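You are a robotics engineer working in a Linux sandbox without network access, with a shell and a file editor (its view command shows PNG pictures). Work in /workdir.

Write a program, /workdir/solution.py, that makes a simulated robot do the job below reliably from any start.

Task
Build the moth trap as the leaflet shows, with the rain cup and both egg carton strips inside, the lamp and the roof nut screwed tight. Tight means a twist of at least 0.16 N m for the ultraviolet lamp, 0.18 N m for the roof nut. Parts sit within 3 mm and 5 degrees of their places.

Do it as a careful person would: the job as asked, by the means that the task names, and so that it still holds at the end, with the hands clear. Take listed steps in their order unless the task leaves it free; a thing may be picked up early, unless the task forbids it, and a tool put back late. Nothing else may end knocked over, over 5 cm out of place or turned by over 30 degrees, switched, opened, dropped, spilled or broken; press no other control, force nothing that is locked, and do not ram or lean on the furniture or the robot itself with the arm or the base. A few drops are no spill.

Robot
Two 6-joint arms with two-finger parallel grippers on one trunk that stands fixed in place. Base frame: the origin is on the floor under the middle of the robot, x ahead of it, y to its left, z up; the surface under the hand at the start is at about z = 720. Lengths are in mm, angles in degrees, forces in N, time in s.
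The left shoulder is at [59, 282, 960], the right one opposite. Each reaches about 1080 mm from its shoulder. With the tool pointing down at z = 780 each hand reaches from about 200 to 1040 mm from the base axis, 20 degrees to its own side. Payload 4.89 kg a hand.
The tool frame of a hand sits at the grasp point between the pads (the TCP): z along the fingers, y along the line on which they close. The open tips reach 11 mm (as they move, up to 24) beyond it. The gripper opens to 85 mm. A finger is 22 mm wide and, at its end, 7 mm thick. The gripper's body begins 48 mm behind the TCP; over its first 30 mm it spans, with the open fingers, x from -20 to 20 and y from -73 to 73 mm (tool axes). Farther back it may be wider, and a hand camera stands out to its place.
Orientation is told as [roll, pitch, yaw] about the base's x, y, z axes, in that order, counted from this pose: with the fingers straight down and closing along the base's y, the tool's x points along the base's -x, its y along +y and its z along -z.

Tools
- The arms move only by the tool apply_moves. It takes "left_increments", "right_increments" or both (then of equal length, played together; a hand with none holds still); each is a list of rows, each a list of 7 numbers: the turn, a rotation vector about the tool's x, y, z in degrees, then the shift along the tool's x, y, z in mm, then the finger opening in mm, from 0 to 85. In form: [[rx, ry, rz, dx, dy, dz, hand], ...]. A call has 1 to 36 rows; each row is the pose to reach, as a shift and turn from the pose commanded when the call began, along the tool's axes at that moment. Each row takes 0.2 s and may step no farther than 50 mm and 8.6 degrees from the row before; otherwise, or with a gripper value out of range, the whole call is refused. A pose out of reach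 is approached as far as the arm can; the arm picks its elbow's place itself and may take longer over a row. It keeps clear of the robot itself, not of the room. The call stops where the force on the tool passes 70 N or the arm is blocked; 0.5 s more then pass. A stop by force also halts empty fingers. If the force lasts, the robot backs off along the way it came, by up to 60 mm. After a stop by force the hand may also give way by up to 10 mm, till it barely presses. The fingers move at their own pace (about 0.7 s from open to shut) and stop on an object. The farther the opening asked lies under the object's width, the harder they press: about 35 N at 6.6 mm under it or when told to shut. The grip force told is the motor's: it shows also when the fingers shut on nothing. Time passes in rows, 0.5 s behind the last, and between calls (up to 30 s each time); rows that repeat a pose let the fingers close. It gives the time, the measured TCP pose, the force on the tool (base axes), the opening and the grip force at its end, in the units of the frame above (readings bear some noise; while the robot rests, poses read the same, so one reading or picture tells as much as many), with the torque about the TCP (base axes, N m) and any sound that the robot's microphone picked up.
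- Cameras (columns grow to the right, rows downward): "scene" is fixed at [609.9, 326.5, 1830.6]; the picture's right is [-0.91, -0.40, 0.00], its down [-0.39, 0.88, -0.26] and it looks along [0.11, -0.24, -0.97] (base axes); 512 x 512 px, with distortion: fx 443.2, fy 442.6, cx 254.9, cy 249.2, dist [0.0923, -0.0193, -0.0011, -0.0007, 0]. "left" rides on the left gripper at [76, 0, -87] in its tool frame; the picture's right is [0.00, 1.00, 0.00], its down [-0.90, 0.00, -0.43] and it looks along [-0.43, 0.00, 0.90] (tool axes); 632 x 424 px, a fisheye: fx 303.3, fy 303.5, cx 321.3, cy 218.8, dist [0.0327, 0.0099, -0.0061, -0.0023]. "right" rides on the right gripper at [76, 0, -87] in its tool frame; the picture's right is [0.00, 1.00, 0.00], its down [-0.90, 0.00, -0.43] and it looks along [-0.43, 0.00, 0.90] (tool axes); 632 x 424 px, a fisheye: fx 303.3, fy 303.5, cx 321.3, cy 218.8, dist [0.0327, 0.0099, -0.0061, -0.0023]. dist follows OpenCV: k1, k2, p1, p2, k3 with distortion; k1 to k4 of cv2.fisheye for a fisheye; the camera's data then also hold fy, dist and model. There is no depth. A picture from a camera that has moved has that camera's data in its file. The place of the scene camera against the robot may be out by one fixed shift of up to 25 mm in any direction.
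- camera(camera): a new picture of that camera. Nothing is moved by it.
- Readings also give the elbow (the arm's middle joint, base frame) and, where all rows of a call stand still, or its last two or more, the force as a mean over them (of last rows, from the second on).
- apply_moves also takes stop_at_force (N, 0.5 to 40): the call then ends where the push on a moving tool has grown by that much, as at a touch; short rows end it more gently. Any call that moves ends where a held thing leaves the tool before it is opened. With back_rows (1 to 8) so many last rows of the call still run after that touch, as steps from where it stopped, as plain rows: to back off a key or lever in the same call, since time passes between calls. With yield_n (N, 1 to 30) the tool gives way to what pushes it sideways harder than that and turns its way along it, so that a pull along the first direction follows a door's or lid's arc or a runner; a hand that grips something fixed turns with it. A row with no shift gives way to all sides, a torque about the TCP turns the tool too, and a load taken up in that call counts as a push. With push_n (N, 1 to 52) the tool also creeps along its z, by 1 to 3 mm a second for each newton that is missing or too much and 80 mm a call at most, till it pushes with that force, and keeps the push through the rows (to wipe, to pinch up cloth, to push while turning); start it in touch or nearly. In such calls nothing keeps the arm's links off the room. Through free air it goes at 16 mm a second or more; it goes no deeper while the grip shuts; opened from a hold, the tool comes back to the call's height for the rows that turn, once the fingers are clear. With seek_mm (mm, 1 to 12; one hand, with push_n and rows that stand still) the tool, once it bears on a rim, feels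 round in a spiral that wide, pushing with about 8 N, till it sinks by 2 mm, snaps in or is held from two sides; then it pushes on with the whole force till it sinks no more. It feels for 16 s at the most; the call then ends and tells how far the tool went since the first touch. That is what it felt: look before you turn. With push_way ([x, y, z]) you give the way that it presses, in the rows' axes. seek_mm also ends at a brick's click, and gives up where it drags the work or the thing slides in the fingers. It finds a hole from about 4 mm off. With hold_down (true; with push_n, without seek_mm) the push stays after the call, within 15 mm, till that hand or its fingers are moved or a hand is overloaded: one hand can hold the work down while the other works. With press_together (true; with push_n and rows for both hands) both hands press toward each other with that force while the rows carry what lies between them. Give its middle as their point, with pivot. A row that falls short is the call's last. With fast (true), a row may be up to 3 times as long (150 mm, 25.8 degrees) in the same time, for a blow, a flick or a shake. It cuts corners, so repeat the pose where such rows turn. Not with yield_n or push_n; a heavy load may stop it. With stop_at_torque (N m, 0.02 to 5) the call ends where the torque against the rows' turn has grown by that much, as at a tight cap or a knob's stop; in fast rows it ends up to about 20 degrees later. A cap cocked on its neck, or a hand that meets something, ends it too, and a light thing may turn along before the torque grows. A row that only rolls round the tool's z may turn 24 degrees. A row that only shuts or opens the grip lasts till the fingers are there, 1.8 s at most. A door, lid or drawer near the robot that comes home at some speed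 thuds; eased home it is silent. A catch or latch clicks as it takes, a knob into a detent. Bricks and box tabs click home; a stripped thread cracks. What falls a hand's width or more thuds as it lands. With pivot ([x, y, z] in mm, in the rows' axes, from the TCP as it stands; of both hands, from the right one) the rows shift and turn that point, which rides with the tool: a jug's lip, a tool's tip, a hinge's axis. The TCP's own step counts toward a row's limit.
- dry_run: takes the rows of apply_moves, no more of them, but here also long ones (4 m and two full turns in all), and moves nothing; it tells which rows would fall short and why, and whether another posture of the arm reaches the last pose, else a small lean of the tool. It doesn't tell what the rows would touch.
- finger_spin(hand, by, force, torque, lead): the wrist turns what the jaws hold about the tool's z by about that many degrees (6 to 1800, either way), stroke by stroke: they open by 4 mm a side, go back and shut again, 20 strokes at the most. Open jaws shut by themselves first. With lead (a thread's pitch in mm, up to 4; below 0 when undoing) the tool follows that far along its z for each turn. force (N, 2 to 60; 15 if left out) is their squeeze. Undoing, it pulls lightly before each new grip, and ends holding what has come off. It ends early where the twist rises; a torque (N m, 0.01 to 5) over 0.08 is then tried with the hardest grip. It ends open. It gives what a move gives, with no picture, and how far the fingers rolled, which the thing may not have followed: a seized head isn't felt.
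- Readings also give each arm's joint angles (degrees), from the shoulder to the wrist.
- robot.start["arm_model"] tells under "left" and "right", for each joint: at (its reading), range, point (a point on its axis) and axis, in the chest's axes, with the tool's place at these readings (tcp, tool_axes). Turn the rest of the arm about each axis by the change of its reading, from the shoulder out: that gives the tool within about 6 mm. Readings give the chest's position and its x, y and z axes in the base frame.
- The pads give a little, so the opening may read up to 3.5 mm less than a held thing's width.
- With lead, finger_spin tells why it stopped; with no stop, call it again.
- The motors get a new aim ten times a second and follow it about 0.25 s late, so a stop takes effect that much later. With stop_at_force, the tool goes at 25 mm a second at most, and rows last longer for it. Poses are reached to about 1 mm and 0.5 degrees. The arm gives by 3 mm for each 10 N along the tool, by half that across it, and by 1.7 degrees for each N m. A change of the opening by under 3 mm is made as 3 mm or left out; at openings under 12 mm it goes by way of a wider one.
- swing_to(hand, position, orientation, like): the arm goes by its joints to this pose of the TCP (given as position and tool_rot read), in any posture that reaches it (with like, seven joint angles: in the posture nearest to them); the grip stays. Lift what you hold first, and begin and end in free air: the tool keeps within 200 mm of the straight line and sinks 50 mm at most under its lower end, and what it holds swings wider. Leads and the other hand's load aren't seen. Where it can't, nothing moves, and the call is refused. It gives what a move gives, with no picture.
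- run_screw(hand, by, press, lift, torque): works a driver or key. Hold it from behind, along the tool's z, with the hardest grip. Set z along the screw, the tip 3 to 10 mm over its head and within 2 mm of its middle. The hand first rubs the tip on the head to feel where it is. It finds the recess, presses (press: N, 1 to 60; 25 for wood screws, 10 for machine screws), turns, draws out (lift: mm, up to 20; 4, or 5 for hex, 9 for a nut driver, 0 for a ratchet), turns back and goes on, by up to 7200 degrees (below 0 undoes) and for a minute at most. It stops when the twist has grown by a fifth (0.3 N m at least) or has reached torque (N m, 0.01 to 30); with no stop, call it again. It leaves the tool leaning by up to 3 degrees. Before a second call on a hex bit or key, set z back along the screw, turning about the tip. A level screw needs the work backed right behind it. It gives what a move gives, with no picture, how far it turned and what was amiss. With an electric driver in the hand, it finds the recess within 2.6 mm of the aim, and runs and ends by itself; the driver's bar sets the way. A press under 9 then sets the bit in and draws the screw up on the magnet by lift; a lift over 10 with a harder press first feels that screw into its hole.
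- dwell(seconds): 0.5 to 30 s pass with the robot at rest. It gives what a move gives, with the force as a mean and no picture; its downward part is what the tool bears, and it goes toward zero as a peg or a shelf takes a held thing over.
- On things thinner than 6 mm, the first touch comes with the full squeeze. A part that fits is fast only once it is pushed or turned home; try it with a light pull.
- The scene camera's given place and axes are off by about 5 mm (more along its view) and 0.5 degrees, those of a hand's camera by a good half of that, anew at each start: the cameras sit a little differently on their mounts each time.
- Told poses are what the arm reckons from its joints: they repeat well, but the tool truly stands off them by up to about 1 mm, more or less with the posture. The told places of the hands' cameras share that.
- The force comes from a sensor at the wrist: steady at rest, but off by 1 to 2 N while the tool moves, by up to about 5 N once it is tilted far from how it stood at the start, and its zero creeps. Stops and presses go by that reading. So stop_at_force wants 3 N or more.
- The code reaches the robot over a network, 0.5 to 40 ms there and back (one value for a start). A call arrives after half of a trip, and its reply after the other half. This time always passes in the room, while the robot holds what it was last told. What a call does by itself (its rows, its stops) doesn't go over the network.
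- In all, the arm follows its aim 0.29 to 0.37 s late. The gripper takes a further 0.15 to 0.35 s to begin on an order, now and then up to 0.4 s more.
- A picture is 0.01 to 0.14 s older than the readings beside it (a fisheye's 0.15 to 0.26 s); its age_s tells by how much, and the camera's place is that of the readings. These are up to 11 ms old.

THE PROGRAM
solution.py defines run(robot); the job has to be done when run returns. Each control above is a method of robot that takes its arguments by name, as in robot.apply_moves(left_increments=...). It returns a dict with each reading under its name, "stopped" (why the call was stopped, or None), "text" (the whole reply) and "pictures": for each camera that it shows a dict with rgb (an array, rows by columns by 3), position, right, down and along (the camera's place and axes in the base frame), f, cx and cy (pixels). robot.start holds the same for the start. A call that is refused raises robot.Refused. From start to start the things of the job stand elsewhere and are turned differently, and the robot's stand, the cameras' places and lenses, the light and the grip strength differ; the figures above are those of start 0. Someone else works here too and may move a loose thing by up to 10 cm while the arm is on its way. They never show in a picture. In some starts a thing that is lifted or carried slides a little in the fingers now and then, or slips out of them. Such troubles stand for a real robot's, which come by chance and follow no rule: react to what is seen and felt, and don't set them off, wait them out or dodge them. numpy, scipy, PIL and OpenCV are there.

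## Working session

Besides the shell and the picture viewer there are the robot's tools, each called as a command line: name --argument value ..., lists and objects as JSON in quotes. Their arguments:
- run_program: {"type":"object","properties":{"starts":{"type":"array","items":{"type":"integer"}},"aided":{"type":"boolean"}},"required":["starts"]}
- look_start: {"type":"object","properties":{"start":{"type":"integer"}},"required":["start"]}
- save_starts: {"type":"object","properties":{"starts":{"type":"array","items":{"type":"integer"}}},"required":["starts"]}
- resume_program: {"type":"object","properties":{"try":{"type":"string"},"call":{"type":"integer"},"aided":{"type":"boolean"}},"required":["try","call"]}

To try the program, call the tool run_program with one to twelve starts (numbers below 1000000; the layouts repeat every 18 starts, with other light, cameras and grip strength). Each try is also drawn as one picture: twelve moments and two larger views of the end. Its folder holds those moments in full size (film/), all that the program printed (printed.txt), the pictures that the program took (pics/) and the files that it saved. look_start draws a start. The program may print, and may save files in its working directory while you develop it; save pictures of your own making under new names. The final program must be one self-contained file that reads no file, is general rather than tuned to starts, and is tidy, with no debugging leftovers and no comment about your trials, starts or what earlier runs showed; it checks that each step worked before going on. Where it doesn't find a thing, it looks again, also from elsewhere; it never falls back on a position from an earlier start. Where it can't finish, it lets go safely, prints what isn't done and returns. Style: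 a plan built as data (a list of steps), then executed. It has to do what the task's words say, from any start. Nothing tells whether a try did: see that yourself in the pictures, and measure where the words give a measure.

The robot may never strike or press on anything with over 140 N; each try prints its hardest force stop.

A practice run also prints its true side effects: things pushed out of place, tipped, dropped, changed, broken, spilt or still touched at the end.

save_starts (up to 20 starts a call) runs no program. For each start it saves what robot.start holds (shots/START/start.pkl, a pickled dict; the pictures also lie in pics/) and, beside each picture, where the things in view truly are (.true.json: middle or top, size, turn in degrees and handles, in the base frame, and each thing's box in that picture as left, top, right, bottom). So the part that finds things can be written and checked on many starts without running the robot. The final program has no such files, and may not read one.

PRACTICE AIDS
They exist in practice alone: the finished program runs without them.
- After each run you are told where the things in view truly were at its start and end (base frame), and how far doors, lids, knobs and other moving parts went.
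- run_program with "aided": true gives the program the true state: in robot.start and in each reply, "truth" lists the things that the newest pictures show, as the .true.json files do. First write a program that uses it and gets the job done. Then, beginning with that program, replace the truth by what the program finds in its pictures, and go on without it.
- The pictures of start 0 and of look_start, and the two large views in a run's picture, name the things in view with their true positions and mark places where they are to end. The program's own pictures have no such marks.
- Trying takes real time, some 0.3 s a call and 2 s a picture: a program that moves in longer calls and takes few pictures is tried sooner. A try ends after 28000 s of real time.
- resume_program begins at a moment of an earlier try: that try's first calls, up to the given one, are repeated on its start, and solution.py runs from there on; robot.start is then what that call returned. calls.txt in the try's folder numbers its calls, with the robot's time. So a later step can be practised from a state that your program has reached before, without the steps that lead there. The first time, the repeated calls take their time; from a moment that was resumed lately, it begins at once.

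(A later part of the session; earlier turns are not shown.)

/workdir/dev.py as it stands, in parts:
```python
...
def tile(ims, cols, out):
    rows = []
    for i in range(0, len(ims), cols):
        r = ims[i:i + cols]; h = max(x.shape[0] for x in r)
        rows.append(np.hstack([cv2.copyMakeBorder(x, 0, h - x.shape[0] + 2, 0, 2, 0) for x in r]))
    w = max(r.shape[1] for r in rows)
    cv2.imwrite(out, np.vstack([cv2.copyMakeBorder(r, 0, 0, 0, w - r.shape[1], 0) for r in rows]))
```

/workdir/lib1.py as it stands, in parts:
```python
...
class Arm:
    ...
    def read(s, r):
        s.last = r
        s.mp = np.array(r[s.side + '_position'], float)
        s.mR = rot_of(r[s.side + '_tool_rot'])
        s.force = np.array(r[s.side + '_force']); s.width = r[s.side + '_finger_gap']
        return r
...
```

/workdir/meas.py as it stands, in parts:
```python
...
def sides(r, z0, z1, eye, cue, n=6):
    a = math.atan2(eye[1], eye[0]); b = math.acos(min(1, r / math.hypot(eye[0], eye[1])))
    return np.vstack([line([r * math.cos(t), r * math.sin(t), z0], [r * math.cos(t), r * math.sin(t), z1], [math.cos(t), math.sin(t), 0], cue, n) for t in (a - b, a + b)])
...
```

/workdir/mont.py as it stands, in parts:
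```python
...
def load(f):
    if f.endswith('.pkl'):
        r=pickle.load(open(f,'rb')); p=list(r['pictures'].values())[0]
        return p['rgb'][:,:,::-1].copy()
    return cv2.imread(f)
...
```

```bash
cd /workdir; mkdir -p src; cat > src/p1_geometry.py <<'EOF'
"""Builds the moth trap of the leaflet with two arms and their hand cameras.

The parts are found by colour and measured by fitting their edges in the pictures.  The
job is a list of steps (see make_plan); each step is checked, and tried again if it failed.
Lengths are in mm, angles in degrees, forces in N; poses are 4 x 4 matrices in the base frame.
"""
import math
from dataclasses import dataclass, field
from typing import Callable, Optional

import cv2
import numpy as np
from scipy.ndimage import gaussian_filter1d
from scipy.spatial.transform import Rotation


class Trouble(Exception):
    """Something did not go as it should; the step may be tried again."""


# ---------------------------------------------------------------- poses

TOOL_DOWN = np.diag([-1.0, 1.0, -1.0, 1.0])


def shift(x=0.0, y=0.0, z=0.0):
    pose = np.eye(4)
    pose[:3, 3] = x, y, z
    return pose


def turn(x=0.0, y=0.0, z=0.0):
    """The turn by a rotation vector."""
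    pose = np.eye(4)
    pose[:3, :3] = Rotation.from_rotvec([x, y, z], degrees=True).as_matrix()
    return pose


def nudge(six):
    return shift(*six[:3]) @ turn(*six[3:])


def six_of(pose):
    return np.r_[pose[:3, 3], Rotation.from_matrix(pose[:3, :3]).as_rotvec(degrees=True)]


def inverse(pose):
    back = np.eye(4)
    back[:3, :3] = pose[:3, :3].T
    back[:3, 3] = -pose[:3, :3].T @ pose[:3, 3]
    return back


def carried(pose, points):
    return points @ pose[:3, :3].T + pose[:3, 3]


def upright(x, y, z, yaw):
    return shift(x, y, z) @ turn(z=yaw)


def tool_pose(x, y, z, yaw, lean=0.0):
    """Fingers down and the camera looking towards yaw; lean tips the fingers that way too."""
    return upright(x, y, z, yaw) @ turn(y=-lean) @ TOOL_DOWN


def yaw_of(pose):
    """Heading of a part's x axis or of a tool, read from the y axis."""
    return math.degrees(math.atan2(-pose[0, 1], pose[1, 1]))


def tilt_of(pose):
    return math.degrees(math.acos(min(1.0, abs(pose[2, 2]))))


def wrap(angle, period=360.0):
    return (angle + period / 2) % period - period / 2


def apart(a, b):
    """Level distance between two poses."""
    return math.hypot(*(a[:2, 3] - b[:2, 3]))


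# ---------------------------------------------------------------- shapes of the parts

# An edge sample is a row: point, tangent, outward direction, cue.  A cue tells how the
# inside differs from the outside, as weights on log RGB of which any one may hold.
ANY, DARK, GREY, GREEN, YELLOW, RED, PURPLE = range(7)
_LIGHT, _COOL = np.full(3, 0.2), np.array([-1.0, 0.0, 1.0])
CUES = np.array([[_LIGHT, -_LIGHT, _COOL / 2, -_COOL / 2],
                 [-_LIGHT * 2] * 4,
                 [_COOL, _COOL, _LIGHT, _LIGHT],
                 [[-1, 1, 0]] * 4,
                 [[0.5, 0.5, -1]] * 4,
                 [[1, -1, 0]] * 4,
                 [[0, -1, 1]] * 4])


def segment(a, b, outward, cue, spacing=3.5):
    a, b = np.array(a, float), np.array(b, float)
    length = np.linalg.norm(b - a)
    count = max(2, round(length / spacing))
    along = (np.arange(count)[:, None] + 0.5) / count
    return np.c_[a + along * (b - a), np.tile(np.r_[(b - a) / length, outward, cue], (count, 1))]


def circle(radius, z, cue):
    angle = np.linspace(0, 2 * np.pi, int(14 + 1.3 * radius), endpoint=False)
    c, s, zero = np.cos(angle), np.sin(angle), 0 * angle
    return np.c_[radius * c, radius * s, zero + z, -s, c, zero, c, s, zero, zero + cue]


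def drum_sides(radius, z0, z1, eye, cue):
    """The two straight outlines of an upright cylinder."""
    distance = math.hypot(eye[0], eye[1])
    if distance < 1.6 * radius:
        return np.zeros((0, 10))
    middle, half = math.atan2(eye[1], eye[0]), math.acos(radius / distance)
    normals = [np.array([math.cos(a), math.sin(a), 0]) for a in (middle - half, middle + half)]
    return np.vstack([segment(radius * n + [0, 0, z0], radius * n + [0, 0, z1], n, cue, 2.5) for n in normals])


def drum_outline(radius, z0, z1, eye, cue):
    """The whole outline of an upright cylinder."""
    top, foot = circle(radius, z1, cue), circle(radius, z0, cue)
    facing = top[:, 6:8] @ eye[:2] > radius
    return np.vstack([top[facing != (eye[2] > z1)], foot[facing != (eye[2] < z0)],
                      drum_sides(radius, z0 + 1, z1 - 1, eye, cue) if z1 - z0 > 5 else top[:0]])


def block_outline(box, eye, cue, trim, foot=True):
    """The outline of a box (x0, x1, y0, y1, z0, z1), without the last bit at the corners."""
    span = np.reshape(box, (3, 2)).astype(float)
    facing = np.c_[eye < span[:, 0], eye > span[:, 1]]
    edges = [np.zeros((0, 10))]
    for axis, u, v in ((0, 1, 2), (1, 0, 2), (2, 0, 1)):
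        for i, j in ((0, 0), (0, 1), (1, 0), (1, 1)):
            if facing[u, i] == facing[v, j] or span[axis, 1] - span[axis, 0] < 3 * trim:
                continue
            if v == 2 and j == 0 and not foot:
                continue
            ends, outward = np.zeros((2, 3)), np.zeros(3)
            ends[:, axis], ends[:, u], ends[:, v] = span[axis] + [trim, -trim], span[u, i], span[v, j]
            outward[u], outward[v] = 2 * i - 1, 2 * j - 1
            edges.append(segment(*ends, outward, cue))
    return np.vstack(edges)


def repeated(edges_of, eye, angles):
    """The edges of one sector of a part, turned to each of the angles."""
    out = []
    for angle in angles:
        spin = turn(z=angle)[:3, :3]
        edges = np.vstack(edges_of(spin.T @ eye))
        out.append(np.c_[(edges[:, :9].reshape(-1, 3) @ spin.T).reshape(-1, 9), edges[:, 9]])
    return np.vstack(out)


def tub_edges(eye):
    return block_outline((-89.6, 89.6, -89.6, 89.6, 0, 74), eye, GREEN, 7)


def fence_edges(eye):
    def half(_):
        long_sides = [segment((s * 16, y, 8), (s * 52, y, 8), (0, 1, 0), ANY) for s in (-1, 1) for y in (29.5, 70.5)]
        return long_sides + [segment((s * 57.5, 35, 8), (s * 57.5, 65, 8), (s, 0, 0), ANY) for s in (-1, 1)]
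    return repeated(half, eye, (0, 180))


def lid_edges(eye):
    def quarter(e):
        edges = []
        for s in (-1, 1):
            edges.append(segment((78.7, s * 9, 30.3), (78.7, s * 75, 30.3), (-1, 0, 0), DARK, 4.5))
            if e[0] < 88:
                edges.append(segment((91, s * 9, 30.3), (91, s * 87, 30.3), (1, 0, 0), DARK, 6))
            if s * e[1] < 5:
                edges.append(segment((32, s * 5.4, 45), (70, s * 5.4, 45), (0, s, 0), DARK))
            elif s * e[1] > 9:
                edges.append(segment((32, s * 5.4, 21.3), (55, s * 5.4, 21.3), (0, s, 0), DARK))
        return edges
    hub = circle(16, 56, DARK)
    return np.vstack([repeated(quarter, eye, (0, 90, 180, 270)), hub[hub[:, 6:8] @ eye[:2] < 16],
                      circle(6.9, 56, DARK)])


def strip_edges(eye):
    def half(e):
        edges = []
        for x in (-36, 0, 36):
            if e[1] < 8:
                edges.append(segment((x - 6, 7.8, 40), (x + 6, 7.8, 40), (0, 1, 1), ANY, 2.5))
            if e[0] < x + 8:
                edges.append(segment((x + 8.6, -6, 40), (x + 8.6, 6, 40), (1, 0, 1), ANY, 2.5))
        return edges or [np.zeros((0, 10))]
    return np.vstack([block_outline((-55, 55, -18, 18, 0, 9.5), eye, GREY, 3.5), repeated(half, eye, (0, 180))])


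def cup_edges(eye):
    return np.vstack([drum_outline(17.9, 18, 34, eye, YELLOW), circle(14, 34, DARK), drum_sides(11.9, 2, 15, eye, YELLOW)])


def nut_edges(eye):
    return np.vstack([drum_outline(13.8, 6, 16, eye, RED), circle(3.2, 16, DARK)])


def roof_edges(eye):
    return np.vstack([drum_outline(80, 0, 3, eye, GREY), circle(17, 20, ANY), drum_sides(17, 6, 18, eye, ANY),
                      circle(3.2, 20, DARK)])


def lamp_edges(eye):
    return np.vstack([drum_sides(12.2, 30, 76, eye, PURPLE), circle(13.9, 92, ANY), circle(13.9, 78.5, ANY),
                      drum_sides(13.9, 80, 91, eye, ANY), circle(12.2, 27.7, ANY), drum_sides(13.9, 14, 26, eye, ANY),
                      drum_sides(2.8, 96, 119, eye, ANY)])


def vane_edges(eye):
    return block_outline((-28.5, 28.5, -1.55, 1.55, 0, 96), eye, GREY, 6, foot=False)


def pad_edges(_):
    """The pads of the open gripper, in the tool frame."""
    edges = []
    for s in (-1, 1):
        edges += [segment((-10.5, s * 42.55, -20), (-10.5, s * 42.55, -1), (-1, 0, 0), DARK, 2),
                  segment((-7, s * 42.55, 10.2), (7, s * 42.55, 10.2), (0, 0, 1), DARK, 2),
                  segment((9, s * 43.7, 10.2), (9, s * 47.5, 10.2), (0, 0, 1), DARK, 1.2)]
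    return np.vstack(edges)


@dataclass
class Shape:
    """A kind of part.  Its frame lies in the middle of its foot, with z up."""
    name: str
    edges: Callable
    solids: list                # boxes (x0, x1, y0, y1, z0, z1) and cylinders (radius, z0, z1)
    half: tuple = (0, 0)        # half its length and width; one number: its radius
    height: float = 0
    period: float = 0           # the turn after which it looks the same; 0: round
    colour: str = 'grey'
    level: float = 0            # the height at which that colour outlines it
    stands: float = 0           # how far over the table its foot is at first
    grip: tuple = (0, 0, 0)     # width at the grip, opening before it, height of the finger tips


def mirrored(*boxes):
    return [b for x0, x1, y0, y1, z0, z1 in boxes for b in (
        (x0, x1, y0, y1, z0, z1), (-x1, -x0, y0, y1, z0, z1), (y0, y1, x0, x1, z0, z1), (y0, y1, -x1, -x0, z0, z1))]


TUB = Shape('tub', tub_edges, mirrored((86, 89, -89, 89, 0, 73.5)), (90, 90), 74, 90, 'green', 45, 0, (4, 26, 46))
LID = Shape('funnel lid', lid_edges, [(15.6, 21, 55.6)] + mirrored((20, 85, -5, 5, 22, 44.6), (80, 90.4, -90.4, 90.4, 27.5, 29.8)),
            (91, 91), 56, 90, 'grey', 28, 0, (32, 50, 36))
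STRIP = Shape('egg carton strip', strip_edges,
              [(x - w, x + w, -w + 1, w - 1, 0, z) for x in (-36, 0, 36) for w, z in ((9, 39), (12, 24), (15, 14))],
              (55, 18), 40, 180, 'grey', 10, 0, (20, 25, 27))
CUP = Shape('rain cup', cup_edges, [(17.3, 18.5, 33.5)], (18,), 34, 0, 'yellow', 26, 0, (36, 54, 16))
NUT = Shape('roof nut', nut_edges, [(13.3, 6.5, 15.5)], (14,), 16, 0, 'red', 11, 0, (28, 46, 5))
ROOF = Shape('rain roof', roof_edges, [(79.4, 0.3, 2.6), (16.5, 2, 19.6)], (80,), 20, 0, 'grey', 2, 0, (34, 54, 6))
LAMP = Shape('ultraviolet lamp', lamp_edges, [(13.4, 12.5, 27.3), (11.7, 27, 79), (13.4, 79, 91.6), (2.3, 91, 122)],
             (14,), 122, 0, 'purple', 53, 12, (28, 46, 76))
VANE = Shape('vane', vane_edges, [(-28, 28, -1.2, 1.2, 0, 95.5)], (28.5, 1.5), 96, 180, 'grey', 70, 6, (3, 22, 70))
FENCES = Shape('fences', fence_edges, TUB.solids)
PADS = Shape('finger pads', pad_edges, [])


@dataclass(eq=False)
class Part:
    shape: Shape
    pose: np.ndarray
    fitted: bool = False        # it sits in its place in the trap


def tip_reach(gap):
    """How far the finger tips reach beyond the TCP at this opening."""
    sine = 0.649 - (85 - gap) / 114.3
    return 10.5 + 57.15 * (math.sqrt(1 - sine * sine) - 0.761)


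def gripper_solids(gap):
    half, tip = gap / 2, tip_reach(gap)
    solids = [(-22, 22, -78, 78, -120, -45)]
    for x, inner, outer, z0, z1 in ((12, half - 1, half + 13, tip - 40, tip + 1), (20, half - 6, 78, -60, tip - 36)):
        solids += [(-x, x, inner, outer, z0, z1), (-x, x, -outer, -inner, z0, z1)]
    return solids


def hidden(eye, points, pose, solids):
    """Which of the points these solids hide from the eye."""
    back = inverse(pose)
    eye = carried(back, eye)
    way = carried(back, points) - eye
    way[np.abs(way) < 1e-9] = 1e-9
    end = 1 - 0.6 / np.linalg.norm(way, axis=1)
    covered = np.zeros(len(points), bool)
    for solid in solids:
        if len(solid) == 6:
            t0, t1 = (np.array(solid[0::2]) - eye) / way, (np.array(solid[1::2]) - eye) / way
            enter, leave = np.minimum(t0, t1).max(1), np.maximum(t0, t1).min(1)
        else:
            radius, z0, z1 = solid
            a, b = (way[:, :2] ** 2).sum(1), way[:, :2] @ eye[:2]
            root = np.sqrt(np.maximum(b * b - a * (eye[:2] @ eye[:2] - radius ** 2), 0))
            t0, t1 = (z0 - eye[2]) / way[:, 2], (z1 - eye[2]) / way[:, 2]
            enter = np.maximum((-b - root) / a, np.minimum(t0, t1))
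            leave = np.minimum((-b + root) / a, np.maximum(t0, t1))
        covered |= (enter < leave) & (leave > 0) & (enter < end)
    return covered

EOF
cat > src/p2_vision.py <<'EOF'

# ---------------------------------------------------------------- seeing

TABLE_GUESS = 720.0
FIELD = (450, 1200, -700, 800)      # the stretch of the base frame that is searched: x0, x1, y0, y1
CELL = 2.5                          # mm a pixel in the maps of the table
STANDING = np.array([30, 30, 0.4, 0.3, 0.3, 30])    # how freely a standing part may deviate in a fit
LOOSE = np.array([6, 6, 6, 6, 6, 6.0])              # the same for one that is held or may sit askew


class Lens:
    """What is known about a hand's camera: how it truly sits, and how the table looks in it."""

    def __init__(self):
        self.error = np.zeros(6)
        self.table_colour = None
        self.mounts = []

    @property
    def mount(self):
        """The told pose of the camera in the tool frame, as a mean over all pictures."""
        return self.mounts[0] @ nudge(np.mean([six_of(inverse(self.mounts[0]) @ m) for m in self.mounts], axis=0))


class View:
    """A picture from a hand's camera."""

    def __init__(self, picture, lens, tool, gap):
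        self.rgb = np.asarray(picture['rgb'], np.float32)
        self.focal = np.array([picture['f'], picture['fy']])
        self.centre = np.array([picture['cx'], picture['cy']])
        self.dist, self.lens, self.gap = picture['dist'], lens, gap
        told = shift(*picture['position'])
        told[:3, :3] = Rotation.from_matrix(np.c_[picture['right'], picture['down'], picture['along']]).as_matrix()
        lens.mounts.append(inverse(tool) @ told)
        self.tool = tool @ nudge(six_of(inverse(tool) @ told @ inverse(lens.mount)) / 2)
        self.told = self.tool @ lens.mount
        self._classes = None

    @property
    def pose(self):
        return self.told @ nudge(self.lens.error)

    def pixels(self, local):
        """Where points, given in the camera's frame, lie in the picture."""
        radius = np.hypot(local[:, 0], local[:, 1]) + 1e-12
        angle = np.arctan2(radius, local[:, 2])
        bent = angle * np.polyval(np.r_[self.dist[::-1], 1], np.minimum(angle, 1.3) ** 2)
        return local[:, :2] * (bent / radius)[:, None] * self.focal + self.centre

    def project(self, points):
        return self.pixels(carried(inverse(self.pose), points))

    def shows(self, points, gripper=True):
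        """Which points lie in the picture, clear of the gripper."""
        uv = self.project(points)
        inside = (uv > 6).all(1) & (uv < np.array(self.rgb.shape[1::-1]) - 7).all(1)
        inside &= np.linalg.norm((uv - self.centre) / self.focal, axis=1) < 1.05
        if gripper:
            inside &= ~hidden(self.pose[:3, 3], points, self.tool, gripper_solids(self.gap))
        return inside

    def tones(self):
        """Warmth, greenness and brightness of each pixel."""
        log = np.log(cv2.GaussianBlur(self.rgb, (0, 0), 1.0) + 4)
        return np.dstack([log[..., 0] - log[..., 2], log[..., 1] - (log[..., 0] + log[..., 2]) / 2, log.mean(2)])

    def colour(self, name):
        """A mask of the pixels that have this colour, judged against the table's."""
        if self._classes is None:
            warm, green, bright = np.moveaxis(self.tones() - self.lens.table_colour, 2, 0)
            self._classes = {
                'table': (np.abs(warm) < 0.11) & (np.abs(green) < 0.05) & (bright > -1.1),
                'grey': (warm < -0.11) & (np.abs(green + 0.03) < 0.08),
                'green': (warm < -0.1) & (green > 0.07),
                'yellow': (warm > 0.3) & (green > 0.1),
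                'red': (warm > 0.1) & (green < -0.16),
                'purple': (warm < -0.2) & (green < -0.16)}
        return self._classes[name].astype(np.float32)

    def from_above(self, z, area, *colours):
        """Maps of the level z (rows along x, columns along y): what is in view, then each colour."""
        step = 4 * CELL
        x, y = np.arange(area[0] + step / 2, area[1], step), np.arange(area[2] + step / 2, area[3], step)
        points = np.c_[np.repeat(x, len(y)), np.tile(y, len(x)), np.full(len(x) * len(y), z)]
        coarse = np.c_[self.project(points), self.shows(points)].reshape(len(x), len(y), 3).astype(np.float32)
        u, v, seen = cv2.split(cv2.resize(coarse, None, fx=4, fy=4, interpolation=cv2.INTER_LINEAR))
        seen = (seen > 0.9).astype(np.float32)
        return [seen] + [seen * cv2.remap(self.colour(c), u, v, cv2.INTER_LINEAR) for c in colours]

    def edges_near(self, edges, pose, span):
        """For each edge sample: the best picture edge within span pixels, its normal and its strength."""
        points = carried(pose, edges[:, :3])
        uv = self.project(points)
        tangent = self.project(points + 0.1 * edges[:, 3:6] @ pose[:3, :3].T) - uv
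        tangent /= np.linalg.norm(tangent, axis=1, keepdims=True) + 1e-12
        normal = np.c_[-tangent[:, 1], tangent[:, 0]]
        outward = self.project(points + 0.1 * edges[:, 6:9] @ pose[:3, :3].T) - uv
        normal *= np.where((outward * normal).sum(1) < 0, -1, 1)[:, None]
        steps = np.arange(-span - 3, span + 3.01, 0.5)
        profile = 0
        for side in (-1.5, -0.5, 0.5, 1.5):
            at = (uv[:, None] + steps[None, :, None] * normal[:, None] + side * tangent[:, None]).astype(np.float32)
            profile = profile + cv2.remap(self.rgb, at[..., 0], at[..., 1], cv2.INTER_LINEAR) / 4
        slope = np.linalg.norm(gaussian_filter1d(profile, 1.4, axis=1, order=1), axis=2)
        log_slope = gaussian_filter1d(np.log(profile + 12), 1.4, axis=1, order=1)
        strength = np.einsum('nsc,nkc->nsk', -log_slope, CUES[edges[:, 9].astype(int)]).max(2)
        peak = (slope >= np.roll(slope, 1, 1)) & (slope >= np.roll(slope, -1, 1)) & (np.abs(steps) <= span)
        strength = np.where(peak, strength, 0)
        rows = np.arange(len(edges))
        best = (np.sqrt(np.maximum(strength, 0)) * np.exp(-0.7 * (steps / span) ** 2)).argmax(1).clip(1, len(steps) - 2)
        before, top, after = slope[rows, best - 1], slope[rows, best], slope[rows, best + 1]
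        offset = steps[best] + (0.25 * (before - after) / np.minimum(before - 2 * top + after, -1e-6)).clip(-0.3, 0.3)
        return uv + offset[:, None] * normal, normal, strength[rows, best]


@dataclass
class Match:
    """The edge samples of one part that were paired with edges in one picture."""
    view: View
    points: np.ndarray
    found: np.ndarray
    normals: np.ndarray
    expected: int

    def misses(self, pose):
        """Pixels by which the samples miss their edges, for this pose of the part in the camera's frame."""
        return ((self.view.pixels(carried(pose, self.points)) - self.found) * self.normals).sum(1)

    def slopes(self, pose_at):
        """Misses, and how they change with the six numbers that pose_at takes."""
        base = self.misses(pose_at(np.zeros(6)))
        return base, np.stack([(self.misses(pose_at(0.01 * e)) - base) / 0.01 for e in np.eye(6)], 1)


def match(view, shape, pose, span, others=()):
    """Pairs the edges of a part, as far as they are in view, with those in the picture."""
    eye = view.pose[:3, 3]
    edges = shape.edges(carried(inverse(pose), eye))
    points = carried(pose, edges[:, :3])
    seen = view.shows(points, shape is not PADS) & ~hidden(eye, points, pose, shape.solids)
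    for other in others:
        if seen.any():
            seen &= ~hidden(eye, points, other.pose, other.shape.solids)
    edges = edges[seen]
    if not len(edges):
        return Match(view, edges[:, :3], edges[:, :2], edges[:, :2], 0)
    found, normals, strength = view.edges_near(edges, pose, span)
    clear = strength > 0.006
    return Match(view, edges[clear, :3], found[clear], normals[clear], len(edges))


def robust_step(misses, slopes, scale, prior, offset):
    """One Gauss-Newton step that discounts outliers; also gives the information matrix."""
    step = np.zeros(len(prior))
    for _ in range(6):
        weight = 1 / (1 + ((misses + slopes @ step) / scale) ** 2) ** 2
        information = slopes.T @ (slopes * weight[:, None]) + np.diag(prior ** -2.0)
        step = -np.linalg.solve(information, slopes.T @ (weight * misses) + offset / prior ** 2)
    return step, information


@dataclass
class Fit:
    pose: np.ndarray
    support: float              # share of the edges in view that were found where they belong
    count: int                  # their number
    doubt: np.ndarray           # spread of the pose, in the part's axes

    @property
    def good(self):
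        return self.support > 0.55 and self.count >= 16


def fit(views, shape, guess, freedom=STANDING, span=8, others=()):
    """The pose near the guess at which the part's edges lie on those in the pictures."""
    offset, information = np.zeros(6), np.diag(freedom ** -2.0)
    for width in [w for w in (16, 12, 8, 8, 5, 5, 3.5) if w <= span] + [2.5, 2.5]:
        pose = guess @ nudge(offset)
        matches = [match(view, shape, pose, width, others) for view in views]
        terms = [m.slopes(lambda d, m=m: inverse(m.view.pose) @ guess @ nudge(offset + d)) for m in matches]
        misses, slopes = np.concatenate([t[0] for t in terms]), np.vstack([t[1] for t in terms])
        step, information = robust_step(misses, slopes, width / 2, freedom, offset)
        offset = offset + step
    count = int((np.abs(misses + slopes @ step) < 1.0).sum())
    return Fit(guess @ nudge(offset), count / max(1, sum(m.expected for m in matches)), count,
               np.sqrt(np.diag(np.linalg.inv(information))))


def outline_mask(shape, yaw, margin, size):
    """The part's outline from above, widened by a margin, on a map of size by size pixels."""
    axis = (np.arange(size) - size // 2) * CELL
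    c, s = math.cos(math.radians(yaw)), math.sin(math.radians(yaw))
    along, across = c * axis[:, None] + s * axis, c * axis - s * axis[:, None]
    if len(shape.half) == 1:
        return (np.hypot(along, across) <= shape.half[0] + margin).astype(np.float32)
    return ((np.abs(along) <= shape.half[0] + margin) & (np.abs(across) <= shape.half[1] + margin)).astype(np.float32)


def candidates(views, shape, z, area, count):
    """Upright poses with the foot at z where the colours suggest such a part, best first."""
    maps = np.array([view.from_above(z + shape.level, area, 'table', shape.colour) for view in views])
    seen, coloured = maps[:, 0].sum(0), maps[:, 2].sum(0)
    filled = (1 - maps[:, 1].max(0)) * coloured / np.maximum(seen, 1)
    known = (seen > 0).astype(np.float32)
    size = 2 * int((np.linalg.norm(shape.half) + 24) / CELL) + 1
    yaws = np.arange(0, shape.period, 7.5) if shape.period else [0.0]
    scores = []
    for yaw in yaws:
        core = outline_mask(shape, yaw, 1.0, size)
        ring = outline_mask(shape, yaw, 20, size) - outline_mask(shape, yaw, 8, size)
        inside, around = [cv2.filter2D(filled, -1, k) / np.maximum(cv2.filter2D(known, -1, k), 0.6 * k.sum())
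                          for k in (core, ring)]
        scores.append(inside - around)
    best, which = np.max(scores, 0), np.argmax(scores, 0)
    poses = []
    while len(poses) < count and best.max() > 0.15:
        i, j = np.unravel_index(best.argmax(), best.shape)
        poses.append(upright(area[0] + (i + 0.5) * CELL, area[2] + (j + 0.5) * CELL, z, yaws[which[i, j]]))
        cv2.circle(best, (int(j), int(i)), int(max(22, 0.8 * max(shape.half)) / CELL), 0, -1)
    return poses


def best_views(views, shape, pose, count):
    """Those views that show the part whole and from near."""
    def merit(view):
        points = carried(pose, shape.edges(carried(inverse(pose), view.pose[:3, 3]))[:, :3])
        return view.shows(points).mean() ** 2 / np.linalg.norm(view.pose[:3, 3] - pose[:3, 3])
    return sorted(views, key=merit, reverse=True)[:count]


def colour_share(views, shape, pose):
    """How much of the part's middle has its colour in these views."""
    length, width = shape.half[0], shape.half[-1]
    spots = [(a * length, b * width, shape.level) for a in (-0.6, -0.3, 0.3, 0.6) for b in (-0.6, -0.3, 0.3, 0.6)]
    points, shares = carried(pose, np.array(spots)), []
    for view in views:
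        u, v = view.project(points)[view.shows(points)].round().astype(int).T
        shares.extend(view.colour(shape.colour)[v, u])
    return np.mean(shares) if shares else 0.0


def detect(views, shape, z, area=FIELD, count=1, others=()):
    """Fits of up to count such parts that stand with their feet at z, best first."""
    fits = []
    for guess in candidates(views, shape, z, area, 2 * count + 2):
        chosen = best_views(views, shape, guess, 2)
        found = fit(chosen, shape, guess, STANDING * [1, 1, 3, 1, 1, 1], 12, others)
        if found.good and colour_share(chosen, shape, found.pose) > 0.5:
            fits.append(found)
    kept = []
    for found in sorted(fits, key=lambda f: -f.support):
        if all(apart(found.pose, k.pose) > 25 for k in kept):
            kept.append(found)
    return kept[:count]


def learn_table_colour(views):
    """The commonest warm tone at the table's level is the table's."""
    x, y = np.meshgrid(np.arange(620, 1050, 8.0), np.arange(-450, 550, 8.0))
    points = np.c_[x.ravel(), y.ravel(), np.full(x.size, TABLE_GUESS)]
    tones = []
    for view in views:
        u, v = view.project(points)[view.shows(points)].round().astype(int).T
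        tones.append(view.tones()[v, u])
    tones = np.vstack(tones)
    tone = np.median(tones[tones[:, 0] > np.percentile(tones[:, 0], 35)], axis=0)
    views[0].lens.table_colour = np.median(tones[np.abs(tones[:, 0] - tone[0]) < 0.06], axis=0)


def calibrate(views, parts, table):
    """Works out how one hand's camera sits, from its own finger pads and from parts that it saw
    from several sides.  Gives the height of the table."""
    lens = views[0].lens
    prior = np.r_[4, 4, 4, 0.35, 0.35, 0.35, 0.5, 0.15, 0.5, 0.2, 0.2, 0.2, np.tile(STANDING, len(parts)), 3]
    state = np.r_[lens.error, np.zeros(len(prior) - 6)]
    feet = [upright(*p.pose[:2, 3], table + p.shape.stands, yaw_of(p.pose)) for p in parts]
    for width in (5, 3.5, 2.5, 2.5) if parts else (24, 16, 8, 5, 3.5, 2.5):
        misses, slopes = [], []
        for view in views:
            anchors = [(PADS, view.tool)] + [(p.shape, shift(z=state[-1]) @ f) for p, f in zip(parts, feet)]
            for index, (shape, anchor) in enumerate(anchors, 1):
                own = slice(6 * index, 6 * index + 6)
                pose = anchor @ nudge(state[own])
                pairs = match(view, shape, pose, width, () if shape is PADS else [p for p in parts if p is not parts[index - 2]])
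                if len(pairs.points) < 12:
                    continue
                block = np.zeros((len(pairs.points), len(state)))
                miss, block[:, :6] = pairs.slopes(lambda d: inverse(view.told @ nudge(state[:6] + d)) @ pose)
                block[:, own] = pairs.slopes(lambda d: inverse(view.pose) @ anchor @ nudge(state[own] + d))[1]
                block[:, -1] = 0 if shape is PADS else block[:, own][:, 2]
                misses.append(miss)
                slopes.append(block)
        if not misses:
            break
        state += robust_step(np.concatenate(misses), np.vstack(slopes), width / 2, prior, state)[0]
        lens.error = state[:6].copy()
    return table + state[-1]

EOF
cat > vis.py <<'EOF'
exec(open('/workdir/src/p1_geometry.py').read()); exec(open('/workdir/src/p2_vision.py').read())
import pickle, json, glob, time
np.set_printoptions(precision=2, suppress=True, linewidth=200)
def oldview(f, lens):
    r = pickle.load(open(f, 'rb')); tp, tR, side, w = r['tool']; T = np.eye(4); T[:3, :3] = tR; T[:3, 3] = tp
    return View(r['pictures'][side], lens, T, w)
def truth(s):
    T = {}
    for c in ('scene', 'left', 'right'):
        for t in json.load(open(f'/workdir/shots/{s%18}/pics/000_{c}.true.json'))['things']: T[(t['name'], tuple(t['centre']))] = t
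    return list(T.values())
EOF
cat > t1.py <<'EOF'
from vis import *
import sys
for s in map(int, sys.argv[1:]):
    t0 = time.time(); V = {}
    for a in 'LR':
        lens = Lens(); V[a] = [oldview(f'runs/006_start{s}/{a}{k}.pkl', lens) for k in range(3)]
        learn_table_colour(V[a]); calibrate(V[a], [], 720); print(a, 'pads', lens.error, end='  ')
    views = V['L'] + V['R']; parts = []; T = truth(s); print()
    for sh, n in ((TUB, 1), (LID, 1), (ROOF, 1), (CUP, 1), (NUT, 1), (LAMP, 1), (STRIP, 2), (VANE, 4)):
        fs = detect(views, sh, 720 + sh.stands, count=n, others=parts)
        if len(fs) < n: print('   MISSING', sh.name, n - len(fs))
        for f in fs:
            parts.append(Part(sh, f.pose))
            t = min((t for t in T if sh.name in t['name'] and 'rack' not in t['name']), key=lambda t: np.hypot(*(f.pose[:2, 3] - t['centre'][:2])))
            print(f'   {sh.name[-5:]} {f.pose[:2,3]-t["centre"][:2]} {wrap(yaw_of(f.pose)-t["yaw"]-(90 if sh is VANE else 0),sh.period) if sh.period else 0:.1f} s{f.support:.2f}', end='')
    print()
    for a in 'LR':
        tb = calibrate(V[a], parts, 720); print('  ', a, V[a][0].lens.error, round(tb, 2), end='')
    print(' t', round(time.time() - t0, 1))
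EOF
python3 t1.py 18 19 20 21 22 23 24 25 26
```

```text
L pads [ 0.39 -0.16  1.56  0.06  0.04 -0.11]  R pads [ 1.83  1.94 -0.51 -0.07  0.03  0.06]  
   tub [ 2.33 -1.18] 1.1 s0.84   l lid [0.08 0.42] 0.1 s0.93    roof [-0.36  1.06] 0.0 s0.95   n cup [ 0.03 -0.49] 0.0 s0.97   f nut [-0.07  0.  ] 0.0 s0.93   MISSING ultraviolet lamp 1
   strip [194.26 252.92] 89.3 s0.74   strip [155.9  251.82] -89.6 s0.73   vane [-1.26  0.33] -0.6 s0.94   vane [-0.67  0.98] 0.3 s0.93   vane [0.26 0.59] 0.9 s0.89   vane [-1.31 -0.4 ] 0.7 s0.84
   L [ 0.48 -0.66  1.52 -0.07  0.08 -0.24] 719.38   R [ 2.08  2.28 -0.61  0.08 -0.02  0.19] 718.99 t 6.3
L pads [ 3.27  1.58  0.43 -0.01  0.03  0.01]  R pads [ 2.02  0.68 -1.74  0.03 -0.    0.01]  
   tub [9.91 0.68] -0.2 s0.59   l lid [ 0.98 -0.87] -0.4 s0.56    roof [-0.31  0.69] 0.0 s0.86   n cup [-0.43 -1.89] 0.0 s0.88   f nut [-0.47 -1.72] 0.0 s1.00    lamp [-1.12  1.11] 0.0 s0.84   MISSING egg carton strip 1
   strip [214.26 990.72] 74.3 s0.97   MISSING vane 2
   vane [-0.81 -1.44] -0.7 s0.91   vane [-0.64 -1.56] -0.8 s0.73
   L [ 3.54  0.86  0.64 -0.34 -0.1  -0.32] 720.41   R [ 3.01  0.79 -1.63 -0.05 -0.25  0.45] 719.69 t 6.7
L pads [-0.56  0.28  3.42  0.12  0.05  0.06]  R pads [ 5.39  1.3  -3.31 -0.08  0.23 -0.08]  
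   tub [1.59 1.12] 0.2 s0.93   l lid [-0.1   1.26] 0.1 s0.90    roof [0.05 0.62] 0.0 s0.74   n cup [-1.87 -1.3 ] 0.0 s0.92   f nut [ 2.27 -0.91] 0.0 s0.73   MISSING ultraviolet lamp 1
   MISSING egg carton strip 2
   MISSING vane 1
   vane [-0.17  1.44] -0.3 s0.99   vane [0.36 0.99] 0.2 s0.94   vane [-7.07 -1.62] -0.2 s0.76
   L [-0.42 -0.32  3.43 -0.07  0.04 -0.12] 719.63   R [ 4.94  1.19 -3.1  -0.3   0.42 -0.22] 719.42 t 6.3
L pads [ 1.67 -1.5  -1.09  0.03  0.06  0.05]  R pads [ 1.28 -2.15 -1.16  0.05 -0.01 -0.05]  
   tub [-3.42  6.  ] 0.1 s0.72   l lid [-0.79  1.46] 0.4 s0.76    roof [0.45 0.34] 0.0 s0.98   n cup [ 0.23 -0.07] 0.0 s0.88   f nut [ 0.13 -0.03] 0.0 s1.00   MISSING ultraviolet lamp 1
   MISSING egg carton strip 1
   strip [-1.49 -0.51] 0.0 s0.80   MISSING vane 2
   vane [-2.14 -0.19] 0.3 s0.96   vane [-3.    0.92] 0.9 s0.93
   L [ 1.66 -2.18 -0.88 -0.31  0.08 -0.33] 720.33   R [ 1.37 -1.12 -1.05  0.2  -0.01 -0.22] 718.92 t 6.1
L pads [ 3.05  4.   -0.35 -0.08  0.07  0.14]  R pads [ 1.67  0.45  5.19  0.05  0.07 -0.06]  
   tub [0.81 1.1 ] 0.3 s1.00   l lid [-0.38 -0.06] 0.4 s0.75    roof [-0.17  0.34] 0.0 s0.96   n cup [ 0.   -0.06] 0.0 s0.96   f nut [-1.15 -0.06] 0.0 s0.95    lamp [-1.69 -1.92] 0.0 s0.87   strip [-0.52 -0.65] -0.3 s0.80   strip [-1.91 -0.51] -0.1 s0.59   MISSING vane 1
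   vane [-1.41 -2.13] -0.0 s0.90   vane [-2.14 -1.23] -0.1 s0.86   vane [-1.38 -2.67] -0.4 s0.85
   L [ 3.12  3.81 -0.18 -0.28  0.09  0.04] 719.18   R [ 1.26 -0.04  5.01  0.02  0.24 -0.22] 719.15 t 6.3
L pads [ 1.67 -1.71  0.11  0.17  0.08  0.07]  R pads [-0.57 -0.16 -0.45  0.1   0.11 -0.01]  
   tub [ 1.66 -2.58] 0.2 s0.72   l lid [1.03 0.83] -0.3 s0.66    roof [0.58 0.72] 0.0 s0.72   n cup [0.22 1.04] 0.0 s0.68   f nut [0.52 1.01] 0.0 s0.93   MISSING ultraviolet lamp 1
   strip [ 251.6  -208.22] -51.0 s0.81   strip [161.77 158.7 ] -49.1 s0.77   vane [-1.47  2.71] 0.5 s0.91   vane [-0.71  1.3 ] 0.1 s0.89   vane [-0.37  1.45] 0.1 s0.81   vane [-1.76  0.82] 0.6 s0.72
   L [ 2.12 -2.68  0.32 -0.27  0.02  0.1 ] 719.05   R [-0.62  0.08 -0.52  0.19  0.22  0.04] 719.01 t 5.7
L pads [-2.41  0.86 -2.08 -0.04 -0.11 -0.22]  R pads [ 1.42 -0.91  1.18  0.07  0.07  0.16]  
   tub [-2.1  -9.96] 0.5 s0.74   l lid [ 0.41 -0.17] 0.1 s0.88    roof [-0.17 -0.48] 0.0 s0.96   n cup [ 0.61 -1.48] 0.0 s0.95   f nut [ 0.11 -1.22] 0.0 s0.98   MISSING ultraviolet lamp 1
   strip [ 1.56 -2.15] -0.3 s0.61   strip [291.8  284.78] 64.8 s0.60   MISSING vane 2
   vane [-0.55 -0.94] -0.0 s1.00   vane [ 0.   -0.55] 0.0 s0.88
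   L [-2.29  1.24 -1.91 -0.08 -0.14 -0.36] 719.8   R [ 0.79 -0.85  1.02  0.15  0.25 -0.26] 719.35 t 6.1
L pads [ 0.92 -0.37 -1.99  0.03  0.03  0.19]  R pads [ 4.82 -1.96  0.17 -0.    0.13  0.26]  
   tub [1.3  0.23] -0.3 s0.85   l lid [-0.65  0.33] 0.3 s0.95    roof [0.78 1.07] 0.0 s0.83   n cup [-0.52 -1.95] 0.0 s0.98   f nut [ 0.43 -0.94] 0.0 s0.90   MISSING ultraviolet lamp 1
   strip [-1.05  0.14] 0.6 s0.81   strip [206.27 309.06] 79.7 s0.69   MISSING vane 1
   vane [ 0.05 -0.05] 0.5 s0.94   vane [-0.78 -0.23] 0.6 s0.87   vane [0.22 0.47] 2.3 s0.81
   L [ 1.17 -1.07 -2.1  -0.11  0.02  0.14] 719.56   R [ 4.42 -2.77  0.3  -0.33  0.28  0.11] 719.43 t 6.3
L pads [ 0.7   2.72  3.24  0.07  0.01 -0.15]  R pads [-4.02 -3.21  1.08  0.05 -0.16  0.09]  
   tub [-0.77  1.52] -0.1 s0.86   l lid [-0.48 -0.67] -0.6 s0.96    roof [1.96 1.49] 0.0 s0.84   n cup [-0.21  0.98] 0.0 s0.96   f nut [ 2.35 -1.28] 0.0 s0.76   MISSING ultraviolet lamp 1
   strip [ 473.99 -250.02] 75.8 s0.73   strip [398.57 444.71] -89.5 s0.58   MISSING vane 1
   vane [-0.31 -0.27] -0.6 s0.98   vane [-0.41 -0.79] -0.2 s0.93   vane [-0.13 -0.15] -0.3 s0.90
   L [ 1.32  2.6   3.2   0.07 -0.06  0.04] 719.17   R [-3.4  -2.86  1.54 -0.18 -0.25  0.39] 720.85 t 6.5
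```

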